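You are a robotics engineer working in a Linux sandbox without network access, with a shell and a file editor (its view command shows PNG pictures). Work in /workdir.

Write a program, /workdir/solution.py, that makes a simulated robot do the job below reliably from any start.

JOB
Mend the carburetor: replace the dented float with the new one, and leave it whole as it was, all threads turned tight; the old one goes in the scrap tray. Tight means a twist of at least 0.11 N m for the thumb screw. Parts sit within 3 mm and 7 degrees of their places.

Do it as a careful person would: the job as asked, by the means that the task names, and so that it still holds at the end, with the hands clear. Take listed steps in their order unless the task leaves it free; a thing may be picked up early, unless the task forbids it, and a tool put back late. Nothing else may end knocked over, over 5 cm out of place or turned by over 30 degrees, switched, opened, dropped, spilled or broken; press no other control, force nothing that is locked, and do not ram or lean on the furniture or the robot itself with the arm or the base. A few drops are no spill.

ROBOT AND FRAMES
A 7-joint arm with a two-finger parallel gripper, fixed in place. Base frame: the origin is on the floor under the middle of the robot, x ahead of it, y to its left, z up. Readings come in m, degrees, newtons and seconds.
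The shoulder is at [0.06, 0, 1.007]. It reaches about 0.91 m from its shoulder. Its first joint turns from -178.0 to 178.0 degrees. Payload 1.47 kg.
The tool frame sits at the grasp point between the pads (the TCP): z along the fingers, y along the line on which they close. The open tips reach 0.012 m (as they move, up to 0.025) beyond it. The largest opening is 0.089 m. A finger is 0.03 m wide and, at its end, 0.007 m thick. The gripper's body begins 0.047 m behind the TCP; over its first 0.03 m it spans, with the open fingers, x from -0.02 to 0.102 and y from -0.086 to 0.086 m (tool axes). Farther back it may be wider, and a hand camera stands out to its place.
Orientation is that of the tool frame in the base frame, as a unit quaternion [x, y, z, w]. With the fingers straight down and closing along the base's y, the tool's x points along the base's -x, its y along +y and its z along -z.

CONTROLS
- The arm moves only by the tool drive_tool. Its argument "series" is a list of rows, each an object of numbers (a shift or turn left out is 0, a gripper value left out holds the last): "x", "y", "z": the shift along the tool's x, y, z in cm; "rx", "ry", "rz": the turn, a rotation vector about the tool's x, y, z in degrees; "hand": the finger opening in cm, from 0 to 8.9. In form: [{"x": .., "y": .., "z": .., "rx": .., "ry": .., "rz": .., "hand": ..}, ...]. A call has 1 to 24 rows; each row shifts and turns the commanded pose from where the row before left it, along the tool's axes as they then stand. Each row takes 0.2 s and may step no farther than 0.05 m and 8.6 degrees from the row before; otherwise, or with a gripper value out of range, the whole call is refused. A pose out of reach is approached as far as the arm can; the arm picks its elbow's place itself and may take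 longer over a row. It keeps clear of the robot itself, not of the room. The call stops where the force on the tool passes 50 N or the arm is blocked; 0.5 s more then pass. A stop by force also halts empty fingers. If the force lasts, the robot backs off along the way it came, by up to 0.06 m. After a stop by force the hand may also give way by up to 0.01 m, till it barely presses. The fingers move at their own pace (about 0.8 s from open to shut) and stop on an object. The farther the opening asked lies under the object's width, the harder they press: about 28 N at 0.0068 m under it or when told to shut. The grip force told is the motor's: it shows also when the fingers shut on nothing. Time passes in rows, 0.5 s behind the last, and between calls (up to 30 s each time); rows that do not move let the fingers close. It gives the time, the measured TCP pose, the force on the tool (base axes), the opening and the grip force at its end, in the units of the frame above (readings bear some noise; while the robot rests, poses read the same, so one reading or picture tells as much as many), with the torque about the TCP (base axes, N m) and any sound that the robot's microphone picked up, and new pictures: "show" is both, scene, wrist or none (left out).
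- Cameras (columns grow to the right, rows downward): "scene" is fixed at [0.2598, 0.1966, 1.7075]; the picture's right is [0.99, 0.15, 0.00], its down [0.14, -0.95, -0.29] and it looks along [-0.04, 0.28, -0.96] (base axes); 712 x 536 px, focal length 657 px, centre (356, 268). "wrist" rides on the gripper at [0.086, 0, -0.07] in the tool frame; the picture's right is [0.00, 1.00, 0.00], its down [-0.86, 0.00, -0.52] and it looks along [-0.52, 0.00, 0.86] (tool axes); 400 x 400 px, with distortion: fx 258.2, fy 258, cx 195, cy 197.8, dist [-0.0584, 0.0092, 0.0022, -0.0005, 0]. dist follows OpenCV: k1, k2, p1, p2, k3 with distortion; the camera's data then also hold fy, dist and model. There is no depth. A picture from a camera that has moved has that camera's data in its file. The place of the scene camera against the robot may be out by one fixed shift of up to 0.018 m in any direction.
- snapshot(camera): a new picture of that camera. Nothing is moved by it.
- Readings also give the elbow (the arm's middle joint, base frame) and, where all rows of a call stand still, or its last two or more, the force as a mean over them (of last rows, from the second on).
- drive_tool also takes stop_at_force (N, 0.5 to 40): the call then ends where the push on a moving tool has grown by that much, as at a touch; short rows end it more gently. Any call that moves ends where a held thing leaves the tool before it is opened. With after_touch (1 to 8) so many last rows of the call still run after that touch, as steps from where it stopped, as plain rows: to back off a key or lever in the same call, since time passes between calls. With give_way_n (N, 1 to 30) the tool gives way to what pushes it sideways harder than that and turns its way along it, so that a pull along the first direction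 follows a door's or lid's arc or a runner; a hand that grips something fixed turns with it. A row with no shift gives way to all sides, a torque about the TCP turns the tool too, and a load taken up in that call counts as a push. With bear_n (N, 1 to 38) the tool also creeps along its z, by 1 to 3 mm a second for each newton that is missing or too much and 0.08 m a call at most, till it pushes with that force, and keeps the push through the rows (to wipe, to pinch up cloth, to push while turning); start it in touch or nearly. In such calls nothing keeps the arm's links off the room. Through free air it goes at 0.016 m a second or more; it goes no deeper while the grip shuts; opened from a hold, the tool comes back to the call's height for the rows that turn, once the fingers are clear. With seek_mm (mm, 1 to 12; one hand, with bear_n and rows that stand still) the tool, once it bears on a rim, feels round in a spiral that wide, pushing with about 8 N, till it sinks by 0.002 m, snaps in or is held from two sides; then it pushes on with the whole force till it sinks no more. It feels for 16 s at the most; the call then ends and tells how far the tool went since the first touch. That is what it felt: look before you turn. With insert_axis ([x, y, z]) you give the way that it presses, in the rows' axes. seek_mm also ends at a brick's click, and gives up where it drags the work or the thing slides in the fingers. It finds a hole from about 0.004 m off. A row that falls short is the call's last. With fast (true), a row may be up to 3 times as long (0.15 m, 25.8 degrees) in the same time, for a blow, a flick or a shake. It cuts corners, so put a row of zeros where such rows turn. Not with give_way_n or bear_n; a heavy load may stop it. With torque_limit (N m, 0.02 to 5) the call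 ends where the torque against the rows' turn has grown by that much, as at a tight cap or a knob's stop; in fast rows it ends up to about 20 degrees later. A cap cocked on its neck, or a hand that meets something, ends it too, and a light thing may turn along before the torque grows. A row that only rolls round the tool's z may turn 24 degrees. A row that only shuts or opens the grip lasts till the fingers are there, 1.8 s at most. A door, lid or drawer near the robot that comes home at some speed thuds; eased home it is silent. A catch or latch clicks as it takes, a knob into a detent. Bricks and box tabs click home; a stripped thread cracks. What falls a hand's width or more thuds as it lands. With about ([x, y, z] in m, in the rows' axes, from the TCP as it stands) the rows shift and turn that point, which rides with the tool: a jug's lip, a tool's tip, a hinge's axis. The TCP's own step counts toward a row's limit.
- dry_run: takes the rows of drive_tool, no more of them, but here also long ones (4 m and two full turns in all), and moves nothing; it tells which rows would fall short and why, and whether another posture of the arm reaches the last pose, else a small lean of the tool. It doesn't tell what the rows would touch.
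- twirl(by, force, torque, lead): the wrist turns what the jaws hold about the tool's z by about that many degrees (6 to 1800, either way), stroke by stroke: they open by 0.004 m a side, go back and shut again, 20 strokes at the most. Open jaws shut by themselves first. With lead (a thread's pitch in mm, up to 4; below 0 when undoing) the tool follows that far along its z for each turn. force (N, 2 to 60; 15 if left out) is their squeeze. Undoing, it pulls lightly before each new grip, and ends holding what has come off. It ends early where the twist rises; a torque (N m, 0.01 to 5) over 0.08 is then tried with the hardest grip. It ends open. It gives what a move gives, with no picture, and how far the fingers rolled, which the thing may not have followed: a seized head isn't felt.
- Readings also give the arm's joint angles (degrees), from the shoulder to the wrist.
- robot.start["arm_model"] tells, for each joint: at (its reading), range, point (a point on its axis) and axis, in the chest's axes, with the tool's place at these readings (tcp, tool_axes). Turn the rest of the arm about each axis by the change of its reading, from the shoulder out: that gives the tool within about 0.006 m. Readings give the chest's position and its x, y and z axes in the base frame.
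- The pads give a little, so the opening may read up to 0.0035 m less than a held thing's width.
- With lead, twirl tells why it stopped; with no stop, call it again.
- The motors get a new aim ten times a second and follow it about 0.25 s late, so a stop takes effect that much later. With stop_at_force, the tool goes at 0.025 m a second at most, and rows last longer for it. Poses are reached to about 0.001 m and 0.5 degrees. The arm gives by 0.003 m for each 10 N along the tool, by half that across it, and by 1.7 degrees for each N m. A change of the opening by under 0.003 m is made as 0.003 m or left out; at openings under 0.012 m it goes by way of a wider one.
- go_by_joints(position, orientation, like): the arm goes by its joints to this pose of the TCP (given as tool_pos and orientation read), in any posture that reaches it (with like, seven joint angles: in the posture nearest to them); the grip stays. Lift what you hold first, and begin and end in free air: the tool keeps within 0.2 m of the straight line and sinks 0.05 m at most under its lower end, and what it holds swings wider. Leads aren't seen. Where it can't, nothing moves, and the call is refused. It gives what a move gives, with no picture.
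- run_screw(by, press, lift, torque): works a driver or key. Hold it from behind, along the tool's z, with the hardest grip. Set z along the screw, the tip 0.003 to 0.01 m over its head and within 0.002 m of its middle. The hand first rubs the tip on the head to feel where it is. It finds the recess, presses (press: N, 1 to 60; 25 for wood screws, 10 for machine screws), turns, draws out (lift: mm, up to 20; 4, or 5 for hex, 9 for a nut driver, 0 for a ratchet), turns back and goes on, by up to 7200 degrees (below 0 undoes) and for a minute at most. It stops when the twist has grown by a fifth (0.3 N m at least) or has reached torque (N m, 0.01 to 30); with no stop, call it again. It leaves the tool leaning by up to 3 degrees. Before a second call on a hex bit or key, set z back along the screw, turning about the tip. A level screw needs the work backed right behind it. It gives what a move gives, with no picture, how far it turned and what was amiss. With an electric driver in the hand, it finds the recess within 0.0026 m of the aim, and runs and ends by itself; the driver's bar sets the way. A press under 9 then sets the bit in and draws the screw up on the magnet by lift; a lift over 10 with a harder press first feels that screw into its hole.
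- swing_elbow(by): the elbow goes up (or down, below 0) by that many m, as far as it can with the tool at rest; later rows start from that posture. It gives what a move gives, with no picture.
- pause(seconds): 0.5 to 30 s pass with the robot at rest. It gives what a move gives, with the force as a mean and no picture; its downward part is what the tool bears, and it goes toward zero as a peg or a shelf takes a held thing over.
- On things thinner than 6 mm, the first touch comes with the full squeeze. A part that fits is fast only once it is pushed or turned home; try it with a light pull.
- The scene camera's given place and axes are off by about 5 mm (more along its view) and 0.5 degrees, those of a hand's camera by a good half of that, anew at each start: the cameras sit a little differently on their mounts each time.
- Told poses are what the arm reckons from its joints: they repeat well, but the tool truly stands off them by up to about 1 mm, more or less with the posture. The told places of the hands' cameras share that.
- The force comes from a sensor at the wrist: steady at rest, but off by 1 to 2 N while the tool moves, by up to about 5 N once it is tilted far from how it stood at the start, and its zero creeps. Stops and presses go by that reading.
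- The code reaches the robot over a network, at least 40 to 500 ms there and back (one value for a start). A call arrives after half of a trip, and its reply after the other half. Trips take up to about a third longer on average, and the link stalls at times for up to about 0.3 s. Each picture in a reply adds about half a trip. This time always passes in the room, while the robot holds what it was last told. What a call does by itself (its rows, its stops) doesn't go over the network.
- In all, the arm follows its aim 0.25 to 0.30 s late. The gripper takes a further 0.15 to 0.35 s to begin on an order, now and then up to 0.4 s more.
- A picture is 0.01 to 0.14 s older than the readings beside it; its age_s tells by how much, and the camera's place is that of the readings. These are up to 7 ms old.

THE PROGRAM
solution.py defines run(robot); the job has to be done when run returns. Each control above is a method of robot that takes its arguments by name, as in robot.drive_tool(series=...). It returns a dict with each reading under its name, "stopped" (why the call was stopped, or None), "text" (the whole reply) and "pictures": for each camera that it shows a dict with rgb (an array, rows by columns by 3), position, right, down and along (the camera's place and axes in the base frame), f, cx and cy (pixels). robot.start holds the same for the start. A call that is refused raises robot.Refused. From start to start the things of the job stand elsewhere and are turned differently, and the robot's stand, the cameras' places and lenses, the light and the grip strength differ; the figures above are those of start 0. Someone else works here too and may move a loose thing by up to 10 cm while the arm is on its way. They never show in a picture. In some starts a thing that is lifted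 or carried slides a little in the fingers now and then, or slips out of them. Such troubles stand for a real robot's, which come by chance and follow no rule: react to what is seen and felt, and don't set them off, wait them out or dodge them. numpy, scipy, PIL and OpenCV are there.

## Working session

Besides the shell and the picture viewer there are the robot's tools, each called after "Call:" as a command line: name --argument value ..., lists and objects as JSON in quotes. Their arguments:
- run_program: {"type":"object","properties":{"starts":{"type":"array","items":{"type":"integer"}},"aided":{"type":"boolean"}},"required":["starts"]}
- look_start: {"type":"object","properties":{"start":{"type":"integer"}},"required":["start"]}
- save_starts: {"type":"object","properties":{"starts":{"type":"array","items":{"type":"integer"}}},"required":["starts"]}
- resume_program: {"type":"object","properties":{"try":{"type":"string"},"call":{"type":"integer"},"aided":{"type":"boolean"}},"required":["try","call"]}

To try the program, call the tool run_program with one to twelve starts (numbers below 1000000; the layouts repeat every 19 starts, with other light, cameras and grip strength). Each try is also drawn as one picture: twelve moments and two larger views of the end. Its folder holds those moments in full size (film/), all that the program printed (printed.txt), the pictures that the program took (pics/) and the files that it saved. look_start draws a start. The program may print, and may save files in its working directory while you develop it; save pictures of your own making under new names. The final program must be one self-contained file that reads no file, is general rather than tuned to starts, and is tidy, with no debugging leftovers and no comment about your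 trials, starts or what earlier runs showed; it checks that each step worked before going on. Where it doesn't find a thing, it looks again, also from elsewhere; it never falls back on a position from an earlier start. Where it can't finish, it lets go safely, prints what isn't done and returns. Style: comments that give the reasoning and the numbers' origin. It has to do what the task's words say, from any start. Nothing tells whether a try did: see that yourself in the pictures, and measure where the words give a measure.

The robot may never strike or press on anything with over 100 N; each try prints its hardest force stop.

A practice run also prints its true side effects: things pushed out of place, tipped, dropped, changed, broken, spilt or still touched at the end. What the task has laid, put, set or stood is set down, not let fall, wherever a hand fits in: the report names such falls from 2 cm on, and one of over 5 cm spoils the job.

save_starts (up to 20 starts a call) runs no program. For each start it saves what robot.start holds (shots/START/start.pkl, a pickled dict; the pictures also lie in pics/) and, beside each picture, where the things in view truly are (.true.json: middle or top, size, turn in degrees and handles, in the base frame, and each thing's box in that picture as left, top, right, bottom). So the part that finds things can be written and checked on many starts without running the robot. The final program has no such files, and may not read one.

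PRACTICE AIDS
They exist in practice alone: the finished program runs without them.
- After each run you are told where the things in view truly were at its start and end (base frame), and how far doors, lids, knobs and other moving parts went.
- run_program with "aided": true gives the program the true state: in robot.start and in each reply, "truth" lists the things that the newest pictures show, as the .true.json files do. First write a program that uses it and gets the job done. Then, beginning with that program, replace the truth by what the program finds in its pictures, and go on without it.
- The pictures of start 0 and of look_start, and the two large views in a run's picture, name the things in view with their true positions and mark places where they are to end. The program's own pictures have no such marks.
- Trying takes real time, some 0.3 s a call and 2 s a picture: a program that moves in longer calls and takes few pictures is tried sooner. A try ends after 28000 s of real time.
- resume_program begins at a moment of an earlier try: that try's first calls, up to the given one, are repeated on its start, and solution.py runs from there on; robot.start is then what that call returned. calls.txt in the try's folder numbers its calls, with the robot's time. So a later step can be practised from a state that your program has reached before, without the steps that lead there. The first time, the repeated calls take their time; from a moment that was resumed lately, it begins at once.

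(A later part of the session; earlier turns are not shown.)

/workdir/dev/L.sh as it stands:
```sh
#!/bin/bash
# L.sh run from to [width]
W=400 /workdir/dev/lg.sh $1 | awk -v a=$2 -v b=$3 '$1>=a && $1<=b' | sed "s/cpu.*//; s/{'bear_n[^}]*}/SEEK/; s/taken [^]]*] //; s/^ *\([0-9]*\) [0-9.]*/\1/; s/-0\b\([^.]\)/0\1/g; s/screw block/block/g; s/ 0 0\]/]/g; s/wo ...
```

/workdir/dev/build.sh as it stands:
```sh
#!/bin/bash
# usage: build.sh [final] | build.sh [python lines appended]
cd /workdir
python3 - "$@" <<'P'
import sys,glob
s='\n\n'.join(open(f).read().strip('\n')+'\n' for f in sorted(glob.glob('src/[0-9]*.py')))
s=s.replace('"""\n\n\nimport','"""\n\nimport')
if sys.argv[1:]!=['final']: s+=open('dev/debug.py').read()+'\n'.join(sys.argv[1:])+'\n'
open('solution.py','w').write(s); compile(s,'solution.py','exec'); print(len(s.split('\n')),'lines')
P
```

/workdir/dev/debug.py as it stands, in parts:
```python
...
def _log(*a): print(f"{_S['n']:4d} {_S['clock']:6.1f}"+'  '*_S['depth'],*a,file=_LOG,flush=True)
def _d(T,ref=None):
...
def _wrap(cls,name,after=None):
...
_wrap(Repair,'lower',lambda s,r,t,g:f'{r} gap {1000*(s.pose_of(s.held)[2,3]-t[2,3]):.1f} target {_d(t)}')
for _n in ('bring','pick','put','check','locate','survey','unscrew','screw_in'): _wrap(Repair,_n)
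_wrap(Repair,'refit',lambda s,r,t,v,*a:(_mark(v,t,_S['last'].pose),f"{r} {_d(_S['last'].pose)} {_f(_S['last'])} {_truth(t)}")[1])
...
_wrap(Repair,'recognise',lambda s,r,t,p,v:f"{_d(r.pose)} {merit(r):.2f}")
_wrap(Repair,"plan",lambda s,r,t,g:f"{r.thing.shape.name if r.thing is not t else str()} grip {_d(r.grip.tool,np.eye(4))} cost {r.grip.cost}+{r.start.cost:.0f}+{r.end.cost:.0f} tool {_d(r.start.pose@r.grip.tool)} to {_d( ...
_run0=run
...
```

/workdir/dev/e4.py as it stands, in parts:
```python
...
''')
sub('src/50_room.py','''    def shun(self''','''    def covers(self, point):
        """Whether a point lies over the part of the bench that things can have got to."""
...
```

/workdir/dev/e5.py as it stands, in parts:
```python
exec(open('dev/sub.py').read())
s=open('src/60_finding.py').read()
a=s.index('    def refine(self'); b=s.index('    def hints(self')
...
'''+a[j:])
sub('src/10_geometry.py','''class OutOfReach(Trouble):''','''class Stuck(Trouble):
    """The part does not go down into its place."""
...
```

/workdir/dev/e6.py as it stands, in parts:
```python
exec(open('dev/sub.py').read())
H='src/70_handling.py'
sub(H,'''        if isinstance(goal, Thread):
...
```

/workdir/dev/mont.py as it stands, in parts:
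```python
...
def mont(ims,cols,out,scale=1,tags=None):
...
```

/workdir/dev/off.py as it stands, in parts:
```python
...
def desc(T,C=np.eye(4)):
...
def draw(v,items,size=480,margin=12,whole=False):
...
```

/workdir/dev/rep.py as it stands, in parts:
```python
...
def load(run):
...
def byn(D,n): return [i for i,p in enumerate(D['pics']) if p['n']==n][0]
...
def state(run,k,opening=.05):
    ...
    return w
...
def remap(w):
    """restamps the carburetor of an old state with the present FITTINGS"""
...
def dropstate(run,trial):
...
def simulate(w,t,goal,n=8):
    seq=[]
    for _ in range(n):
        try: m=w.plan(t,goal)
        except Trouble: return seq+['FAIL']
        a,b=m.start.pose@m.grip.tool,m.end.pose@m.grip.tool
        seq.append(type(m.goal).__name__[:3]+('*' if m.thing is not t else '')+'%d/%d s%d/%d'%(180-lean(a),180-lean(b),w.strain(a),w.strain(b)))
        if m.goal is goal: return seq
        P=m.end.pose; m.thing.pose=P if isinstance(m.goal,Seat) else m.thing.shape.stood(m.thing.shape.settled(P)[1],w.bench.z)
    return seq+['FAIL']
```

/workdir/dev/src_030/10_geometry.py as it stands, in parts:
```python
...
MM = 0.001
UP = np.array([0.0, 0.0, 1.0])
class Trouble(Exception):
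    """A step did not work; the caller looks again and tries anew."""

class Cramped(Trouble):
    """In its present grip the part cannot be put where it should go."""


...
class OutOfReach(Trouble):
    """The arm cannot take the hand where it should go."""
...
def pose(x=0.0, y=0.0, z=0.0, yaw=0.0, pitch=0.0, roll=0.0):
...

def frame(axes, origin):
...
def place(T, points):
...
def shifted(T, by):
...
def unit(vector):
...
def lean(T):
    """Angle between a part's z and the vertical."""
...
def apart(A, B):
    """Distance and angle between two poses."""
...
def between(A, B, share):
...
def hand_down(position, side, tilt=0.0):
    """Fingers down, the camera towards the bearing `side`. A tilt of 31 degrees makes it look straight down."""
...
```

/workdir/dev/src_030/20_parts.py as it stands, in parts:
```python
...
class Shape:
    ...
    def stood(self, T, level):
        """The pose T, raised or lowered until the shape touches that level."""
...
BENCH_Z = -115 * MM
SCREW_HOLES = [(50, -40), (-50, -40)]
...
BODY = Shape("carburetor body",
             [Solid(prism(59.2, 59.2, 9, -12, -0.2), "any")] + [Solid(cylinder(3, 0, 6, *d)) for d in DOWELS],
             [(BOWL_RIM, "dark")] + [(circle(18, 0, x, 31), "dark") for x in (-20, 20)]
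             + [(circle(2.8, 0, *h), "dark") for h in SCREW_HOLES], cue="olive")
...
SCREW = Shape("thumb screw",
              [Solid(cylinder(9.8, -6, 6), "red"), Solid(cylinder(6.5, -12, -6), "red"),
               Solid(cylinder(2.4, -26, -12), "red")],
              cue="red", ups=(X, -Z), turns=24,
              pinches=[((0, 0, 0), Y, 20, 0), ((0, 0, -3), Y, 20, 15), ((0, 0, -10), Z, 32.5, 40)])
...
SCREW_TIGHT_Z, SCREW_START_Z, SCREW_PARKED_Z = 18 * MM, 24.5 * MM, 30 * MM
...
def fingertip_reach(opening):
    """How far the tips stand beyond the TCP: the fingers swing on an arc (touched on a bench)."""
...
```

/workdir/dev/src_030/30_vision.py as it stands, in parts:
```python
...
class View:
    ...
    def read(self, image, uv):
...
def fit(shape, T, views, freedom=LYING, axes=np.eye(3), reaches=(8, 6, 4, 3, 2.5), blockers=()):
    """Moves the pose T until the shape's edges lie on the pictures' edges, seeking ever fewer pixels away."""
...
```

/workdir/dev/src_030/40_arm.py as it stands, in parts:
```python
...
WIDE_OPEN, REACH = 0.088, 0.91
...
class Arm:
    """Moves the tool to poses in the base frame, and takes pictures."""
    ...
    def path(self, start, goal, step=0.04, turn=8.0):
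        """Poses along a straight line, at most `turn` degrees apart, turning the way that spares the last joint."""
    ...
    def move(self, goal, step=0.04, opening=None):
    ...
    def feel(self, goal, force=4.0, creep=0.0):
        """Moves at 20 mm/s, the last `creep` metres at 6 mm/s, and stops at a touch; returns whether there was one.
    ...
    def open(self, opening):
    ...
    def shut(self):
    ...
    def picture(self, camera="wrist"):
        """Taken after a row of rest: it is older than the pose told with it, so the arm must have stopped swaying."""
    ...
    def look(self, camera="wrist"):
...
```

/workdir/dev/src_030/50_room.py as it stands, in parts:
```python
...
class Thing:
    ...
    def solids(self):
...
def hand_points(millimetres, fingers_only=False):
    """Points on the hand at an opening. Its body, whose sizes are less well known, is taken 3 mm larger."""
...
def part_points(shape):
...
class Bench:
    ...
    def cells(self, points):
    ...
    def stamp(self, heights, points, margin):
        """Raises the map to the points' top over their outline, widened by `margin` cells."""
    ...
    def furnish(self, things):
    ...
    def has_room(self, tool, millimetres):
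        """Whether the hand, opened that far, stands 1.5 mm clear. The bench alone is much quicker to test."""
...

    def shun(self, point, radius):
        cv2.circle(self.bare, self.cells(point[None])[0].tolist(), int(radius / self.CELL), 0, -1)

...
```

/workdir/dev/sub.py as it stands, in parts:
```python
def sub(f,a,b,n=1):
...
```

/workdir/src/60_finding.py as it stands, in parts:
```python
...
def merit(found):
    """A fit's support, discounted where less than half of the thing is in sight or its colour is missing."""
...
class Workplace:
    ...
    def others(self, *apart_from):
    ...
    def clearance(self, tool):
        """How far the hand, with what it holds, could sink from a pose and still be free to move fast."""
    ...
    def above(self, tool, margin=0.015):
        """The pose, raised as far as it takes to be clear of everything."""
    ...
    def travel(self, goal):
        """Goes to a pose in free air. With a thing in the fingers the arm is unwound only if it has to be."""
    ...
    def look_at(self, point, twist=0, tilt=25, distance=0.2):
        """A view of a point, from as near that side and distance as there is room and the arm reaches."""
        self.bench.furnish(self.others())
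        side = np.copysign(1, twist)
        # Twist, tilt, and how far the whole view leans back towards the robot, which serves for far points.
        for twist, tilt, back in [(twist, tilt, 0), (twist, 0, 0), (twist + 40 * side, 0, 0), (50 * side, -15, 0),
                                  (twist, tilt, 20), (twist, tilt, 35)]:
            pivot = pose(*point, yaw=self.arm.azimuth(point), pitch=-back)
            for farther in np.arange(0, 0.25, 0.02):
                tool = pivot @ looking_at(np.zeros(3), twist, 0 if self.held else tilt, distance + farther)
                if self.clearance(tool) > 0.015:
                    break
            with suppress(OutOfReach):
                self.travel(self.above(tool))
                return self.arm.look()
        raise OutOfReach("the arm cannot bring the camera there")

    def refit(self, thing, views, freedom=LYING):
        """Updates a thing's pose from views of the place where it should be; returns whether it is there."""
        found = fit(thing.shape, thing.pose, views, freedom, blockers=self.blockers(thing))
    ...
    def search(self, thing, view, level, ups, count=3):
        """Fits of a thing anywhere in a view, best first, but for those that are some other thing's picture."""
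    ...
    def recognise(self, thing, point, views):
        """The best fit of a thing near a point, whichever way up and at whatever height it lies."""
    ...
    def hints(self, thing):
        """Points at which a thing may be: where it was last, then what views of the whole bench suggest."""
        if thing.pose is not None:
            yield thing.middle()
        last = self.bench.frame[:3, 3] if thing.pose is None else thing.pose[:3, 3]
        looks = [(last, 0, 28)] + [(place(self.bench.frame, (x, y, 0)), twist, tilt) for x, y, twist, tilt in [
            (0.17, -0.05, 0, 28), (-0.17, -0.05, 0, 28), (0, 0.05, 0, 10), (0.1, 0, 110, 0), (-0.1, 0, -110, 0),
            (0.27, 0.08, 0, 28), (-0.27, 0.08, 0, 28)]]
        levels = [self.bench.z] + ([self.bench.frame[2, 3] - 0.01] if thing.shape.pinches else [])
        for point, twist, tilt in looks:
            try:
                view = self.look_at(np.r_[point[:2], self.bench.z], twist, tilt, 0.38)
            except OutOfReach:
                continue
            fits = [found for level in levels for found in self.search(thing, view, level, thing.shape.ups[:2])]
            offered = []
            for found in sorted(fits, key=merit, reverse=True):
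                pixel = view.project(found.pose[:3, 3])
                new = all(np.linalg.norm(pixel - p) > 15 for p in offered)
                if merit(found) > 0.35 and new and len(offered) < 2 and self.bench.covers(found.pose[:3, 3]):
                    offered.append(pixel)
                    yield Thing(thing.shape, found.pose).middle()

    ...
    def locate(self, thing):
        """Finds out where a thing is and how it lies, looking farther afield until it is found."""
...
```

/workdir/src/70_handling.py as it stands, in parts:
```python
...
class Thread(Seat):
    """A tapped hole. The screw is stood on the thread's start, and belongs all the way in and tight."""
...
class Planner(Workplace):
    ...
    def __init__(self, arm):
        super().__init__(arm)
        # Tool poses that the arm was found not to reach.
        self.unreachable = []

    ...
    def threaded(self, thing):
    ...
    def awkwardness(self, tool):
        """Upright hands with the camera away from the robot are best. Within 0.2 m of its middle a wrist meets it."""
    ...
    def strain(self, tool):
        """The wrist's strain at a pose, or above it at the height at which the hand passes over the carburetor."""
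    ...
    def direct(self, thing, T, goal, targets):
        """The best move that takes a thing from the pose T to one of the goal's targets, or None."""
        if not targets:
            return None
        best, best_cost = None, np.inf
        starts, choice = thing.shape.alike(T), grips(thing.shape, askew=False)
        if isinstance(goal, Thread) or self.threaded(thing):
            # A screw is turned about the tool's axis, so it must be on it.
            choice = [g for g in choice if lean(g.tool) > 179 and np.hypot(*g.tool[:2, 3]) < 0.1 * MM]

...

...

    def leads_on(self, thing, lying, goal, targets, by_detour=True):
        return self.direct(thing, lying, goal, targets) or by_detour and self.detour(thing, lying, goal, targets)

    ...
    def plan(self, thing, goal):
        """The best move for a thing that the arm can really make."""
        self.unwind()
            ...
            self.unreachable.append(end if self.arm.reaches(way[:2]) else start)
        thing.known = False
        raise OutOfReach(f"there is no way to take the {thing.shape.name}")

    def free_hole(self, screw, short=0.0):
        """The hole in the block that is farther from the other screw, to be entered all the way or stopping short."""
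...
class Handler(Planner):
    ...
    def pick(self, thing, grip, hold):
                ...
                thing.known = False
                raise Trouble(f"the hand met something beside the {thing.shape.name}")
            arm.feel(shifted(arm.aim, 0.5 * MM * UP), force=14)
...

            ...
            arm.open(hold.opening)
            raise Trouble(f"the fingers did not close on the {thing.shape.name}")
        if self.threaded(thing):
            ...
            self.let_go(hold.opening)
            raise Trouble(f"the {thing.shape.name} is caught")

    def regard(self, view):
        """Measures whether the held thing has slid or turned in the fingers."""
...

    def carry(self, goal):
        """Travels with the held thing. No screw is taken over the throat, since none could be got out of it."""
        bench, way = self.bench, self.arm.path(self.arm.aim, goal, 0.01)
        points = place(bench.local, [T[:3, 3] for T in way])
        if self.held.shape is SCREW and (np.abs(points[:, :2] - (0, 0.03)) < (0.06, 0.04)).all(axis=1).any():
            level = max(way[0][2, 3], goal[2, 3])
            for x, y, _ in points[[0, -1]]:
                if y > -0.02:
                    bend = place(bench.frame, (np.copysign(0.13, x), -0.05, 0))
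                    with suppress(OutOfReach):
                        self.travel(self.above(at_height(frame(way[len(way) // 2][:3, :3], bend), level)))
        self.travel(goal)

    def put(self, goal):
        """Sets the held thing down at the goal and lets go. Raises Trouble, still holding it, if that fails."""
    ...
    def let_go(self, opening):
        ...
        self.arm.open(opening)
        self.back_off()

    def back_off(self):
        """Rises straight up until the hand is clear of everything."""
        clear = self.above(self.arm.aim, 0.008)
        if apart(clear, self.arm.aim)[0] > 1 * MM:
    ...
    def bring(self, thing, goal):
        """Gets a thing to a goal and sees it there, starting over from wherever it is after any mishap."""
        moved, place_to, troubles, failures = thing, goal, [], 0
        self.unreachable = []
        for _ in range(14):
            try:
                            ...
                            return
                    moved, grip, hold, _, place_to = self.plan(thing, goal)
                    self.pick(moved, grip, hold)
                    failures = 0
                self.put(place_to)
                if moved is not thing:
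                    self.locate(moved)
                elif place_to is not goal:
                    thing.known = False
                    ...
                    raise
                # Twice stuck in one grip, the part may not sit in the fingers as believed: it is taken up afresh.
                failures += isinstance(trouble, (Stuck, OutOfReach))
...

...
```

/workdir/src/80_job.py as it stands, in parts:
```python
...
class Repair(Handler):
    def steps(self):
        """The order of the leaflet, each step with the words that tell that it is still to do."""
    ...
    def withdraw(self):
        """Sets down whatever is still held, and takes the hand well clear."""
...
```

```bash
cd /workdir && cat > /tmp/e2.py <<'E'
exec(open('dev/sub.py').read())
s=open('src/70_handling.py').read()
a=s.index('    def carry(self, goal):'); b=s.index('    def put(self, goal):')
s=s[:a]+'''    def carry(self, goal):
        """Travels with the held thing.

        A screw goes low round the carburetor's front. Over it, it could fall down the throat or bounce far away."""
        bench, way = self.bench, self.arm.path(self.arm.aim, goal, 0.01)
        points = place(bench.local, [T[:3, 3] for T in way])
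        if self.held.shape is SCREW and (np.abs(points[:, :2]) < (0.04, 0.08)).all(axis=1).any():
            for x, y, _ in points[[0, -1]]:
                bend = place(bench.frame, (x if y < -0.02 else np.copysign(0.12, x), -0.115, BENCH_Z))
                with suppress(OutOfReach):
                    self.travel(self.above(frame(way[len(way) // 2][:3, :3], bend)))
        self.travel(goal)

'''+s[b:]
open('src/70_handling.py','w').write(s)
E
python3 /tmp/e2.py; dev/L.sh 027_start46 124 176 170 | grep -v drive | head -30; cat dev/t30.py; dev/L.sh 027_start39 123 172 170 | grep -v drive | head -20
```

```text
126 pause 0 {'seconds': 5} [73.2 27.9 90.8 | 119.9 0.1 -180] F [-0.1, -0.1, 0.1] w 0.0301 J 13 32 9 80 -5 68 -8 
126 > locate screw
129 = search screw [81.5 241.1 -100.2 | 99.5 -90 -18.4]0.23 [84.2 241.7 -100.2 | 99.4 -90 -55.2]0.17 
132 = search screw [20.1 228 -109 | 91.4 0 180]0.19 [83.3 225.9 -109 | 90.3 0 180]0.15 
132 = search screw [100.4 -33.9 -0.2 | 99.4 -90 -74.2]0.00 [105.4 -32.4 -0.2 | 99.5 -90 -71.1]0.00 
135 = search screw [170.6 -220.5 -105.2 | 99.5 -90 76.2]0.01 [406.2 -66 -105.2 | 99.4 -90 -11.2]0.01 
135 = search screw [137.2 -34.9 -0.2 | 99.4 -90 -9.7]0.00 [137.2 -34.9 -0.2 | 99.4 -90 35.3]0.00 
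138 = search screw [-48.2 6.8 -105.2 | 99.4 -90 95.3]0.00 [-48.2 6.8 -105.2 | 99.4 -90 140.3]0.00 
138 = search screw [-70.2 13 -0.2 | 99.4 -90 157.7]0.03 [-73.9 11.1 -0.2 | 99.5 -90 -151.6]0.02 
141 = search screw [-88.5 247.9 -109 | 90.9 0 180]0.24 [95.7 234.2 -105.2 | 99.4 -90 177.5]0.17 
141 = search screw [18.8 -78.4 -0.2 | 99.4 -90 56.5]0.23 [18.5 -77 -0.2 | 99.5 -90 -2.9]0.21 
144 = search screw [27.2 247.2 -109 | 90 0 180]0.24 [99.6 264.1 -105.2 | 99.5 -90 -52.6]0.16 
144 = search screw [39.2 121.7 -4 | 102 0 -180]0.10 [37.3 122.2 -0.2 | 99.4 -90 -26.5]0.07 
148 = search screw [14.8 246.1 -105.2 | 99.4 -90 -33.5]0.38 [11.2 243.4 -105.2 | 99.4 -90 7.8]0.31 
148 = search screw [47.1 -137.5 -0.2 | 99.4 -90 -173.6]0.48 [47 -137.9 -0.2 | 99.5 -90 151.8]0.45 
151 = search screw [-18.1 -261.1 -0.4 | 99.5 -90 -61.8]0.48 [-10.6 -258.2 -0.4 | 99.5 -90 -99.9]0.44 
157 = search screw [-18.1 -261.1 -0.4 | 99.5 -90 -61.8]0.48 [-10.6 -258.2 -0.4 | 99.5 -90 -99.9]0.44 
157 = search screw [-22 -268.3 -10.4 | 95.9 0 180]0.40 [59.1 -70.6 -10.4 | 98.3 0 180]0.00 
157 = search screw [-15.5 -255.5 9.6 | 84.8]0.29 [-35.7 -73.4 9.6 | 89.7]0.00 
157 = recognise screw None 0.00 
158 dry (row 1: the arm is stretched; short by 0.033 m and 3 degrees; no clear posture reaches the last pose from here; it does with
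162 = search screw [-120.5 256.4 -105.2 | 99.5 -90 -51.9]0.11 [-117.5 253.6 -105.2 | 99.4 -90 -36.1]0.11 
165 = search screw [-5.5 231.5 -105.2 | 99.4 -90 124.5]0.31 [-5.1 237.7 -105.2 | 99.4 -90 75.8]0.21 
165 = search screw [159.3 1.3 -0.2 | 99.4 -90 -101.6]0.05 [165.7 -1.2 -0.2 | 99.4 -90 78.7]0.04 
166 dry (row 2: the arm is stretched; short by 0.013 m and 1 degrees; no clear posture reaches the last pose from here; it does with
169 = search screw [-54.1 286.2 -105.2 | 99.5 -90 -56.1]0.43 [-55 294.9 -105.2 | 99.4 -90 -13.4]0.33 
169 = search screw [-100.4 191.8 -0.2 | 99.4 -90 -38.3]0.11 [-144.6 207.7 -4 | 102.3 0 -180]0.07 
171 go_by 0 [-194.6 -7.3 137.9 | 130.1 -48.2 -179.7] F [0.2, -0.1, -0.2] w 0.0301 J 55 28 -12 102 31 3 -25 
173 dry (row 1: the arm is stretched; short by 0.118 m and 11 degrees; no clear posture reaches the last pose from here)
176 = search screw [-248.2 380.8 -105.2 | 99.4 -90 9.9]0.32 [-33.1 424 -105.2 | 99.5 -90 -20.3]0.30 
import sys,time,warnings; warnings.simplefilter('ignore'); args=sys.argv[1:]; sys.argv=['x']
exec(open('dev/rep.py').read())
ims=[];lab=[]
for run,ns in eval(args[0]):
    D,V=load(run)
    for n in ns:
        i=min(range(len(V)),key=lambda k:abs(D['pics'][k]['n']-n)); ims.append(draw(V[i],[(SH[a],T) for a,T in D['pics'][i]['fits']],whole=True,size=400)); lab.append(f"{run[-2:]} {D['pics'][i]['n']}")
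mont(ims,4,'v/m.png',1,lab)
125 pause 0 {'seconds': 5} [100.7 43.5 91.5 | 89.7 0.1 179.7] F [0.2, 0.5, 0] w 0.03 J 7 5 -28 119 2 57 -22 
125 > locate screw
128 = search screw [103.1 239.6 -105.2 | 71.8 -90 10.8]0.17 [104.6 242.5 -105.2 | 71.8 -90 -35.7]0.10 
131 = search screw [165 237.4 -109 | 91.7 0 -180]0.18 [102.3 234.1 -109 | 88.8 0 -180]0.16 
131 = search screw [9.5 204.5 -4 | 92.7 0 -180]0.04 [9.8 219.7 -0.2 | 71.8 -90 -21.7]0.03 
134 = search screw [405 -65.1 -105.2 | 71.8 -90 108.3]0.00 [54.8 -274.3 -105.2 | 71.8 -90 -41.6]0.00 
134 = search screw [93.1 -172.7 -0.2 | 71.8 -90 95.6]0.00 [95.3 -176.1 -0.2 | 71.8 -90 50.4]0.00 
137 = search screw [-104.1 -226.9 -105.2 | 71.8 -90 -176.8]0.01 [-105.9 -226.9 -105.2 | 71.8 -90 -87.2]0.00 
137 = search screw [-133 -176.3 -0.2 | 71.8 -90 159.8]0.01 [-76.5 -17.2 -0.2 | 71.8 -90 -165.5]0.00 
140 = search screw [-97.7 -224.2 -105.2 | 71.8 -90 10.3]0.68 [-97.1 -222.5 -105.2 | 71.8 -90 -167.7]0.58 
140 = search screw [-63.8 -99.8 -0.2 | 71.8 -90 131.5]0.40 [-115.7 257.2 -0.2 | 71.8 -90 97.2]0.35 
141 dry (row 1: joint 2, 4 at its end (1 is at the shoulder); short by 0.086 m and 5 degrees; no clear posture reaches the last pose
144 = search screw [-137.5 -251.4 -105.2 | 71.8 -90 -126.3]0.47 [-135.7 -251.3 -105.2 | 71.8 -90 -179.8]0.40 
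150 = search screw [-137.5 -251.4 -105.2 | 71.8 -90 -126.3]0.47 [-135.7 -251.3 -105.2 | 71.8 -90 -179.8]0.40 
150 = search screw [-132.5 -218.4 -109 | 90.2 0 -180]0.00 [-86.9 -219 -109 | 98.6 0 -180]0.00 
150 = search screw [-129.1 -207.3 -89 | 90.2]0.00 [-90.1 -212.1 -89 | 105.2]0.00 
150 = recognise screw None 0.00 
153 = search screw [-142.2 51.5 -99.2 | 71.8 -90 153.4]0.03 [-139.8 51.4 -99.2 | 71.8 -90 18.6]0.03 
155 go_by 0 [-173.7 289.3 232.8 | 98.9 -24.7 179.9] F [0.1, 0.1, 0.2] w 0.03 J 8 27 0 73 0 55 0 
159 = search screw [116.8 242.3 -109 | 90 0 -180]0.16 [125.4 256.9 -105.2 | 71.8 -90 50.5]0.07 
```

```bash
cd /workdir && OMP_NUM_THREADS=1 python3 dev/t30.py "[('027_start46',[129,132,141,148]),('027_start39',[128,131,140,144])]"; grep -n "side effects\|floor" runs/027_start*/printed.txt | head
```

```text
(no output)
```

View /workdir/v/m.png

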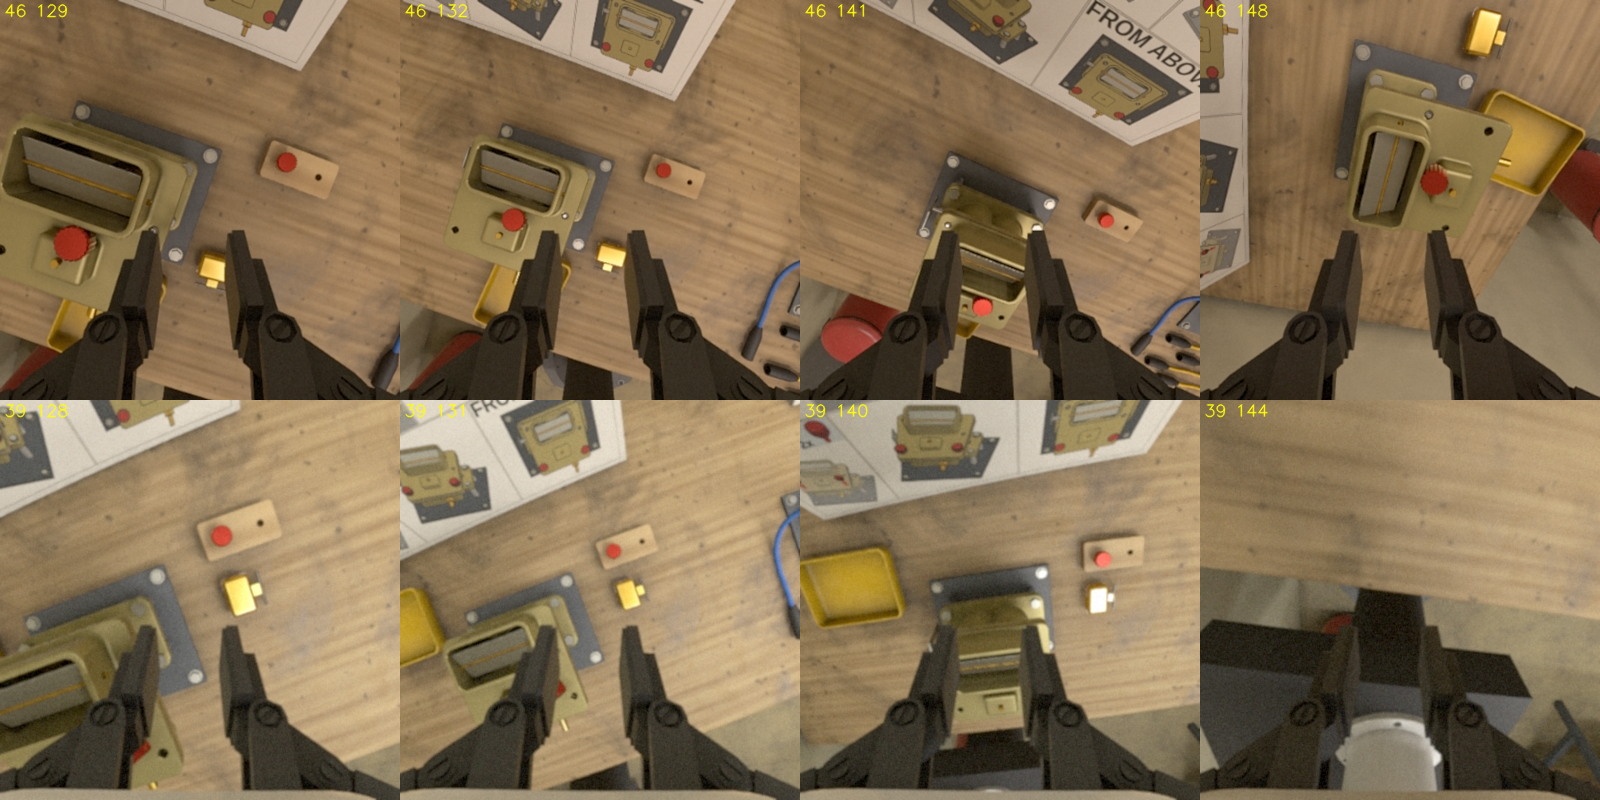

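```bash
cd /workdir && cat > dev/t32.py <<'E'
import sys,time,warnings; warnings.simplefilter('ignore'); args=sys.argv[1:]; sys.argv=['x']
exec(open('dev/rep.py').read())
run='027_start46'; D,V=load(run); w=remap(state(run,2)); C=w.bench.frame
w.screws[1].pose=w.block.pose@pose(-.022,0,SCREW_PARKED_Z); t=w.screws[0]; t.known=False
print(desc(w.screws[1].pose,C))
for n in (129,132,141,148):
    v=V[byn(D,n)]
    for lv in (-.01,.006,.02):
        f=w.search(t,v,C[2,3]+lv,SCREW.ups); f=[x for x in f if np.abs(desc(x.pose,C)[:2]).max()<70][:2]
        print(n,lv,[(desc(x.pose,C).round().tolist(),round(merit(x),2)) for x in f])
vs=[V[byn(D,n)] for n in (129,132,148)]
t0=time.time(); f=w.recognise(t,place(C,(.008,-.01,.03)),vs); print(desc(f.pose,C),lean(f.pose),merit(f),time.time()-t0)
mont([draw(v,[(SCREW,f.pose)],size=300) for v in vs],3,'v/m.png',1,['','',''])
E
OMP_NUM_THREADS=1 timeout 560 python3 -u dev/t32.py
```

```text
[ 191.98   94.17  -85.   -179.56    0.      0.  ]
129 -0.01 [([70.0, -0.0, -4.0, 105.0, 0.0, -180.0], np.float64(0.0)), ([50.0, -40.0, 18.0, 0.0, 0.0, 0.0], 0.0)]
129 0.006 [([2.0, -12.0, 16.0, 99.0, -90.0, -59.0], np.float64(0.54)), ([5.0, -11.0, 16.0, 99.0, -90.0, 40.0], np.float64(0.31))]
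129 0.02 [([8.0, -6.0, 30.0, 100.0, -90.0, -38.0], np.float64(0.71)), ([8.0, -7.0, 30.0, 100.0, -90.0, -6.0], np.float64(0.64))]
132 -0.01 [([50.0, -40.0, 18.0, 0.0, 0.0, 0.0], 0.0), ([50.0, -40.0, 24.0, 0.0, 0.0, 0.0], 0.0)]
132 0.006 [([4.0, -9.0, 16.0, 100.0, -90.0, -45.0], np.float64(0.67)), ([7.0, -10.0, 16.0, 99.0, -90.0, -4.0], np.float64(0.61))]
132 0.02 [([8.0, -6.0, 26.0, 105.0, 0.0, -180.0], np.float64(0.95)), ([9.0, -6.0, 30.0, 99.0, -90.0, -28.0], np.float64(0.8))]
141 -0.01 [([50.0, -40.0, 18.0, 0.0, 0.0, 0.0], np.float64(0.0)), ([50.0, -40.0, 24.0, 0.0, 0.0, 0.0], np.float64(0.0))]
141 0.006 [([20.0, -21.0, 16.0, 99.0, -90.0, 23.0], np.float64(0.69)), ([20.0, -23.0, 16.0, 99.0, -90.0, -11.0], np.float64(0.62))]
141 0.02 [([14.0, -8.0, 30.0, 99.0, -90.0, 10.0], np.float64(0.94)), ([14.0, -9.0, 30.0, 99.0, -90.0, 28.0], np.float64(0.81))]
148 -0.01 [([49.0, -41.0, 25.0, 0.0, 0.0, -0.0], np.float64(0.0)), ([47.0, -43.0, 18.0, -0.0, -0.0, 0.0], np.float64(0.0))]
148 0.006 [([-0.0, -11.0, 16.0, 100.0, -90.0, -21.0], np.float64(0.59)), ([1.0, -9.0, 16.0, 99.0, -90.0, -55.0], np.float64(0.59))]
148 0.02 [([8.0, -5.0, 30.0, 99.0, -90.0, -42.0], np.float64(0.7)), ([8.0, -7.0, 30.0, 99.0, -90.0, 1.0], np.float64(0.62))]
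[10.63 -3.33 33.57 89.47  0.   -0.  ] 8.009106731400786e-06 0.7866666666666666 6.943119525909424
```

```bash
cd /workdir && cat > /tmp/e3.py <<'E'
exec(open('dev/sub.py').read())
sub('src/60_finding.py','''                self.travel(self.above(tool))
                return self.arm.look()
''','''                self.travel(self.above(tool))
                # Wide open, the fingers hide the least.
                if not self.held and self.bench.clearance(place(self.arm.aim, hand_points(88)), fast=True) > 0.015:
                    self.arm.open(WIDE_OPEN)
                return self.arm.look()
''')
sub('src/70_handling.py','''        self.back_off()
        # Shut fingers hide the middle of the picture.
        if self.held is None and self.arm.opening < 0.015:
            self.arm.open(0.03)
''','''        self.back_off()
''')
sub('src/60_finding.py','''        looks = [(last, 0, 28)] + [(place(self.bench.frame, (x, y, 0)), twist, tilt) for x, y, twist, tilt in [
            (0.17, -0.05, 0, 28), (-0.17, -0.05, 0, 28), (0, 0.05, 0, 10), (0.1, 0, 110, 0), (-0.1, 0, -110, 0),
            (0.27, 0.08, 0, 28), (-0.27, 0.08, 0, 28)]]
        levels = [self.bench.z] + ([self.bench.frame[2, 3] - 0.01] if thing.shape.pinches else [])
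''','''        looks = [(last, 0, 28)] + [(place(self.bench.frame, (x, y, 0)), twist, tilt) for x, y, twist, tilt in [
            (0, -0.04, 0, 28), (0.17, -0.05, 0, 28), (-0.17, -0.05, 0, 28), (0, 0.1, 0, 10), (0.1, 0, 110, 0),
            (-0.1, 0, -110, 0), (0.27, 0.08, 0, 28), (-0.27, 0.08, 0, 28)]]
        # A part that has been dropped can also lie in the bowl or on top of the carburetor.
        levels = [self.bench.z] + [self.bench.frame[2, 3] + z for z in (-0.01, 0.012) if thing.shape.pinches]
''')
sub('src/50_room.py','''    def shun(self, point, radius):''','''    def ways_out(self, point, level):
        """Shifts that take a thing resting at a level farther into the open, each with the room that it gains."""
        tall = (self.heights > level + 8 * MM).astype(np.uint8)
        room = (cv2.distanceTransform(1 - tall, cv2.DIST_L2, 5) - cv2.distanceTransform(tall, cv2.DIST_L2, 5)) * MM
        # It stays 8 mm from any drop, and 60 mm from the bench's edge.
        floor, lengths, ways = cv2.erode(self.heights, np.ones((21, 21))), np.arange(0, 0.12, 0.005), []
        for heading in range(0, 360, 15):
            shifts = lengths[:, None] * pose(yaw=heading)[:3, 0]
            column, row = self.cells(point + shifts).T
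            gains = np.minimum(room[row, column], 0.06) - room[row[0], column[0]]
            safe = (floor[row, column] > level - 0.025) & (place(self.local, point + shifts)[:, 1] > self.front + 0.06)
            worth = (gains - 0.2 * lengths) * np.cumprod((gains > -3 * MM) & safe | (lengths < 0.01))
            if worth.max() > 3 * MM:
                ways.append((shifts[worth.argmax()], worth.max()))
        return ways

    def shun(self, point, radius):''')
sub('src/70_handling.py','''    def leads_on(self, thing''','''    def pushes(self, thing):
        """Strokes of the shut fingers, as first and last pose, that push a hemmed-in thing out; the best first."""
        points, options = place(thing.pose, part_points(thing.shape)), []
        bottom, top = points[:, 2].min(), points[:, 2].max()
        self.bench.furnish(self.others(thing))
        ways = self.bench.ways_out(thing.pose[:3, 3], bottom)
        for side, tilt, roll in itertools.product(range(0, 360, 15), range(-30, 46, 15), (0, 20, -20)):
            tool = hand_down(thing.pose[:3, 3], side, tilt) @ pose(roll=roll) @ pose(z=-fingertip_reach(0))
            cost = self.awkwardness(tool) + self.strain(tool)
            # The lower and the more squarely they meet it, the more surely it goes along.
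            options += [(cost + 20 * high + 20 * abs(aside) - gain / MM, tool, shift, high, aside)
                        for (shift, gain), high, aside in itertools.product(ways, (0.2, 0.45, 0.7), (0, 1, -1))
                        if np.isfinite(cost)]
        for _, tool, shift, high, aside in sorted(options, key=lambda option: option[0]):
            ahead, level = unit(shift), bottom + high * (top - bottom)
            across, fingers = np.cross(UP, ahead), place(tool, hand_points(0, True))
            sink = level - fingers[:, 2].min()
            fingers, met = fingers[fingers[:, 2] + sink < top], points[points[:, 2] > level - 2 * MM]
            back = (fingers @ ahead).max() - (met @ ahead).min() + 3 * MM
            first = shifted(tool, sink * UP - back * ahead + aside * np.ptp(fingers @ across) / 2 * across)
            last = shifted(first, shift + 3 * MM * ahead)
            if all(self.bench.has_room(between(first, last, share), 0) for share in np.linspace(0, 1, 9)):
                yield first, last

    def leads_on(self, thing''')
E
python3 /tmp/e3.py; cat > dev/t33.py <<'E'
import sys,time,warnings; warnings.simplefilter('ignore'); sys.argv=['x']
exec(open('dev/rep.py').read())
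from multiprocessing import Pool
def trial(a):
    run,k,xy=a; w=dropstate('027_start%d'%run,k); C=w.bench.frame; t0=time.process_time()
    t=min(w.screws,key=lambda s:np.linalg.norm(desc(s.pose,C)[:2]-xy)); out=[]
    o=w.screws[t is w.screws[0]]
    if apart(o.pose,w.block.pose)[0]>.045: o.pose=w.block.pose@pose(.022,0,SCREW_PARKED_Z)
    w.bench.furnish(w.others(t)); n=len(w.bench.ways_out(t.pose[:3,3],SCREW.bottom(t.pose)))
    p=next(w.pushes(t),None); dt=round(time.process_time()-t0)
    if p is None: return a,n,None,dt
    t.pose=shifted(t.pose,(p[1]-p[0])[:3,3])
    if desc(t.pose,C)[2]<-60: t.pose=SCREW.stood(t.pose,w.bench.z)
    return a,n,desc(p[0],C).round(),desc(p[1],C)[:3].round(),dt,desc(t.pose,C)[:3].round(),simulate(w,t,Thread(w.body,SCREW_HOLES[0]))
with Pool() as p:
    for r in p.map(trial,[(38,1,(69,17)),(39,1,(37,-23)),(40,0,(35,-27)),(43,4,(363,-13)),(45,1,(-6,-87)),(47,5,(19,-91))],1): print(*r)
E
OMP_NUM_THREADS=1 timeout 560 python3 -u dev/t33.py
```

```text
(38, 1, (69, 17)) 13 [ 84. -19. -73.   0.  15. 180.] [112.  85. -73.] 4 [  97.  121. -105.] ['Lay0/0 s0/0', 'Sea60/29 s14/0', 'Thr0/0 s0/0']
(39, 1, (37, -23)) 10 [ 22. -49.  40.  60.   0. 180.] [ 29. -38.  40.] 1 [ 43. -12.  17.] ['Sea9/59 s0/0', 'Thr0/0 s0/0']
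(40, 0, (35, -27)) 10 [ 21. -51.  44.  60.   0. 180.] [ 30. -36.  44.] 1 [ 44. -11.  15.] ['Lay14/0 s0/0', 'Sea60/30 s15/0', 'Thr0/0 s0/0']
(43, 4, (363, -13)) 13 [354.  29. -83. 120.  15. 160.] [307. -52. -83.] 8 [ 316.  -94. -105.] ['Sea59/29 s0/0', 'Thr0/0 s0/0']
(45, 1, (-6, -87)) 7 [  38. -117.  -81.  135.  -45. -180.] [ -52. -141.  -81.] 9 [ -96. -111. -109.] ['Lay0/59 s11/0', 'Sea60/30 s0/0', 'Thr0/0 s0/0']
(47, 5, (19, -91)) 18 [ 74. -94. -83. -30.  30. 180.] [  15. -128.  -83.] 9 [ -40. -125. -105.] ['Lay0/0 s35/0', 'Sea59/29 s14/0', 'Thr0/0 s0/0']
```

```bash
cd /workdir && cat > /tmp/e4.py <<'E'
exec(open('dev/sub.py').read())
f='src/70_handling.py'
sub('src/10_geometry.py','''class Cramped(Trouble):''','''class Missed(Trouble):
    """The part was not got hold of."""


class Cramped(Trouble):''')
sub(f,'''    def pushes(self, thing):
        """Strokes of the shut fingers, as first and last pose, that push a hemmed-in thing out; the best first."""''',
'''    def stroke(self, thing):
        """The first and last pose in which the shut fingers push a thing towards the open, or None."""''')
sub(f,'''                yield first, last
''','''                return first, last
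        return None
''')
sub(f,'''        """The best move for a thing that the arm can really make."""''','''        """The best move for a thing that the arm can really make, or None."""''')
sub(f,'''        thing.known = False
        raise OutOfReach(f"there is no way to take the {thing.shape.name}")

    def free_hole''','''        return None

    def free_hole''')
sub(f,'raise Trouble(f"the hand met something beside','raise Missed(f"the hand met something beside')
sub(f,'raise Trouble(f"the fingers did not close','raise Missed(f"the fingers did not close')
sub(f,'raise Trouble(f"the {thing.shape.name} is caught")','raise Missed(f"the {thing.shape.name} is caught")')
sub(f,'''    def regard(self, view):''','''    def push_out(self, thing):
        """Pushes a thing that cannot be gripped where it lies."""
        arm, stroke = self.arm, None if self.threaded(thing) else self.stroke(thing)
        if stroke is None:
            raise OutOfReach(f"there is no way to take the {thing.shape.name}")
        arm.shut()
        try:
            self.travel(self.above(stroke[0]))
            if not arm.feel(stroke[0], force=5):
                arm.feel(stroke[1], force=8)
        finally:
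            # Should it not have moved the thing, another stroke is tried next.
            self.unreachable.append(stroke[0])

    def regard(self, view):''')
sub(f,'''        moved, place_to, troubles, failures = thing, goal, [], 0
        self.unreachable = []
        for _ in range(14):''','''        move, place_to, troubles, failures, doubts = None, goal, [], 0, 0
        self.unreachable = []
        for _ in range(20):''')
sub(f,'''                    moved, grip, hold, _, place_to = self.plan(thing, goal)
                    self.pick(moved, grip, hold)
                    failures = 0
                self.put(place_to)
                if moved is not thing:
                    self.locate(moved)
''','''                    move = self.plan(thing, goal)
                    if move is None:
                        # A second look may show a way to grip it; only then is it pushed.
                        thing.known, doubts = False, doubts + 1
                        if doubts > 1:
                            self.push_out(thing)
                        continue
                    place_to, failures = move.goal, 0
                    self.pick(move.thing, move.grip, move.start)
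                moved = self.held
                self.put(place_to)
                if moved is not thing:
                    self.locate(moved)
''')
sub(f,'''                # Twice stuck in one grip''','''                if isinstance(trouble, Missed) and troubles.count(troubles[-1]) > 1:
                    self.unreachable.append(move.start.pose @ move.grip.tool)
                # Twice stuck in one grip''')
sub(f,"        # Tool poses that the arm was found not to reach.","        # Tool poses that the arm was found not to reach, or that have proved of no use.")
E
python3 /tmp/e4.py; grep -n "unreachable" src/*.py | wc -l; python3 - <<'E'
s=open('/workdir/dev/debug.py').read()
s=s.replace('''_wrap(Repair,"plan",lambda s,r,t,g:f"{r.thing''','''_wrap(Repair,"stroke",lambda s,r,t:r and _d(r[0])+_d(r[1]))
_wrap(Repair,"plan",lambda s,r,t,g:r and f"{r.thing''').replace("'survey','unscrew'","'survey','push_out','unscrew'")
open('/workdir/dev/debug.py','w').write(s)
s=open('/workdir/dev/rep.py').read()
s=s.replace("""        except Trouble: return seq+['FAIL']
""","""        except Trouble: m=None
        if m is None: return seq+['FAIL']
""")
open('/workdir/dev/rep.py','w').write(s)
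E
sed -n '/def bring/,/could not be brought/p' src/70_handling.py
```

```text
7
    def bring(self, thing, goal):
        """Gets a thing to a goal and sees it there, starting over from wherever it is after any mishap."""
        move, place_to, troubles, failures, doubts = None, goal, [], 0, 0
        self.unreachable = []
        for _ in range(20):
            try:
                self.recover()
                for holder in {goal.holder, place_to.holder} & {self.block, self.tray}:
                    if not holder.known:
                        self.locate(holder)
                if self.held is None:
                    # The mishap may have come only after the thing was set down.
                    if thing.known and goal.holds(self, thing) and self.check(thing, goal):
                        return
                    if not thing.known:
                        self.find_again(thing)
                        if goal.holds(self, thing):
                            return
                    move = self.plan(thing, goal)
                    if move is None:
                        # A second look may show a way to grip it; only then is it pushed.
                        thing.known, doubts = False, doubts + 1
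                        if doubts > 1:
                            self.push_out(thing)
                        continue
                    place_to, failures = move.goal, 0
                    self.pick(move.thing, move.grip, move.start)
                moved = self.held
                self.put(place_to)
                if moved is not thing:
                    self.locate(moved)
                elif place_to is not goal:
                    thing.known = False
                elif self.check(thing, goal):
                    return
            except Trouble as trouble:
                troubles.append(str(trouble))
                if isinstance(trouble, Lost) or troubles.count(troubles[-1]) > 3:
                    raise
                if isinstance(trouble, Missed) and troubles.count(troubles[-1]) > 1:
                    self.unreachable.append(move.start.pose @ move.grip.tool)
                # Twice stuck in one grip, the part may not sit in the fingers as believed: it is taken up afresh.
                failures += isinstance(trouble, (Stuck, OutOfReach))
                if isinstance(trouble, Cramped) or failures == 2:
                    place_to = self.free_hole(thing) if isinstance(place_to, Thread) else Anywhere()
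                    failures = 0
        raise Trouble(f"the {thing.shape.name} could not be brought to its place")
```

```bash
cd /workdir && cat > /tmp/e5.py <<'E'
exec(open('dev/sub.py').read())
f='src/70_handling.py'
sub(f,'''        try:
            self.travel(self.above(stroke[0]))
            if not arm.feel(stroke[0], force=5):
                arm.feel(stroke[1], force=8)
        finally:
            # Should it not have moved the thing, another stroke is tried next.
            self.unreachable.append(stroke[0])
''','''        with suppress(OutOfReach):
            self.travel(self.above(stroke[0]))
            if not arm.feel(stroke[0], force=5) and not arm.feel(stroke[1], force=8):
                return
        self.unreachable.append(stroke[0])
''')
E
python3 /tmp/e5.py
cat > dev/exp_resume.py <<'E'
def _exp(robot):
    w=Repair(Arm(robot)); arm=w.arm; w.steps(); b=w.bench; C=b.frame
    a=np.arange(1000)*MM-.5; m=(np.abs(a)[None,:]<.095)&(np.abs(a)[:,None]<.1); b.fixed=b.fixed.copy(); b.fixed[m]=b.z
    for c in b.FITTINGS+[BODY.solids[0].points]: b.stamp(b.fixed,place(C,c),2)
    for d in BODY.solids[1:]: b.stamp(b.fixed,place(C,d.points),1)
    holes=[w.block.pose@pose(x*MM,0,SCREW_PARKED_Z) for x in (22,-22)]
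    screw,other=w.screws; other.pose=holes[0]; other.known=True
    v=w.look_at(w.block.pose[:3,3]); f=[fit(SCREW,T,[v]) for T in holes]; other.pose=max(f,key=merit).pose
    screw.pose=C@pose(*np.array(AT)*MM); screw.known=False; w.threaded=lambda t:False
    try: w.bring(screw,w.free_hole(screw)); res='ok'
    except Trouble as e: res='FAIL '+str(e)
    _log('EXP',res); print(res); w.withdraw()
_run0=_exp
E
for s in 38 40 45 47 43 46 39; do echo $s; grep -n "pause" runs/027_start$s/calls.txt | cut -c1-40 | tr '\n' ' '; echo; grep "pause" runs/027_start$s/log.txt | cut -c1-12| tr '\n' ' '; echo; done
```

```text
38
126:126 587.1 s pause 192:192 725.0 s pause 268:268 980.7 s pause 370:370 1189.8 s pause 
 126  587.1   192  725.0   268  980.7   370 1189.8  
40
127:127 554.3 s pause 184:184 775.2 s pause 288:288 980.5 s pause 402:402 1220.6 s pause 
 127  554.3   184  775.2   288  980.5   402 1220.6  
45
132:132 537.9 s pause 206:206 693.8 s pause 262:262 840.3 s pause 
 132  537.9   206  693.8   262  840.3  
47
125:125 537.0 s pause 197:197 662.2 s pause 374:374 1019.0 s pause 475:475 1214.3 s pause 622:622 1497.4 s pause 672:672 1600.3 s pause 
 125  537.0   197  662.2   374 1019.0   475 1214.3   622 1497.4   672 1600.3  
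43
133:133 535.5 s pause 293:293 931.2 s pause 488:488 1296.6 s pause 730:730 1768.7 s pause 844:844 1981.2 s pause 
 133  535.5   293  931.2   488 1296.6   730 1768.7   844 1981.2  
46
126:126 573.0 s pause 192:192 729.8 s pause 
 126  573.0   192  729.8  
39
125:125 557.5 s pause 190:190 706.8 s pause 
 125  557.5   190  706.8  
```

```bash
cd /workdir && dev/build.sh "RESUME='/workdir/runs/027_start40/state2.pkl'" "AT=(35,-27,15)" "$(cat dev/exp_resume.py)"
```

```text
2269 lines
```

Call:
resume_program --try "027_start40" --call 127 --aided true

```text
start 40: the program ran to its end; ended at 869 s after 174 calls; force stops 0; side effects: none; picture: runs/032_start40/film.png
truly, at the start (base frame, m): new float middle [0.285, 0.305, 0.73], turned 0.0 degrees; air horn middle [0.308, 0.421, 0.854], turned -45.0 degrees; thumb screw middle [0.245, 0.429, 0.843], turned -45.0 degrees; thumb screw middle [0.315, 0.358, 0.843], turned -45.0 degrees; scrap top [0.125, 0.586, 0.724], turned -21.0 degrees; scrap tray middle [0.125, 0.586, 0.734], turned -21.0 degrees
truly, at the end (base frame, m): new float middle [0.285, 0.305, 0.73], turned 0.0 degrees; air horn middle [0.308, 0.421, 0.854], turned -45.0 degrees; thumb screw middle [0.479, 0.383, 0.74], turned -164.0 degrees; thumb screw middle [0.505, 0.356, 0.745], turned -87.0 degrees; scrap top [0.125, 0.586, 0.724], turned -21.0 degrees; screw block middle [0.495, 0.368, 0.729], turned -45.0 degrees; scrap tray middle [0.125, 0.586, 0.734], turned -21.0 degrees; leaflet middle [0.477, 0.687, 0.853], turned -53.0 degrees
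FAIL the hand met something beside the thumb screw
```

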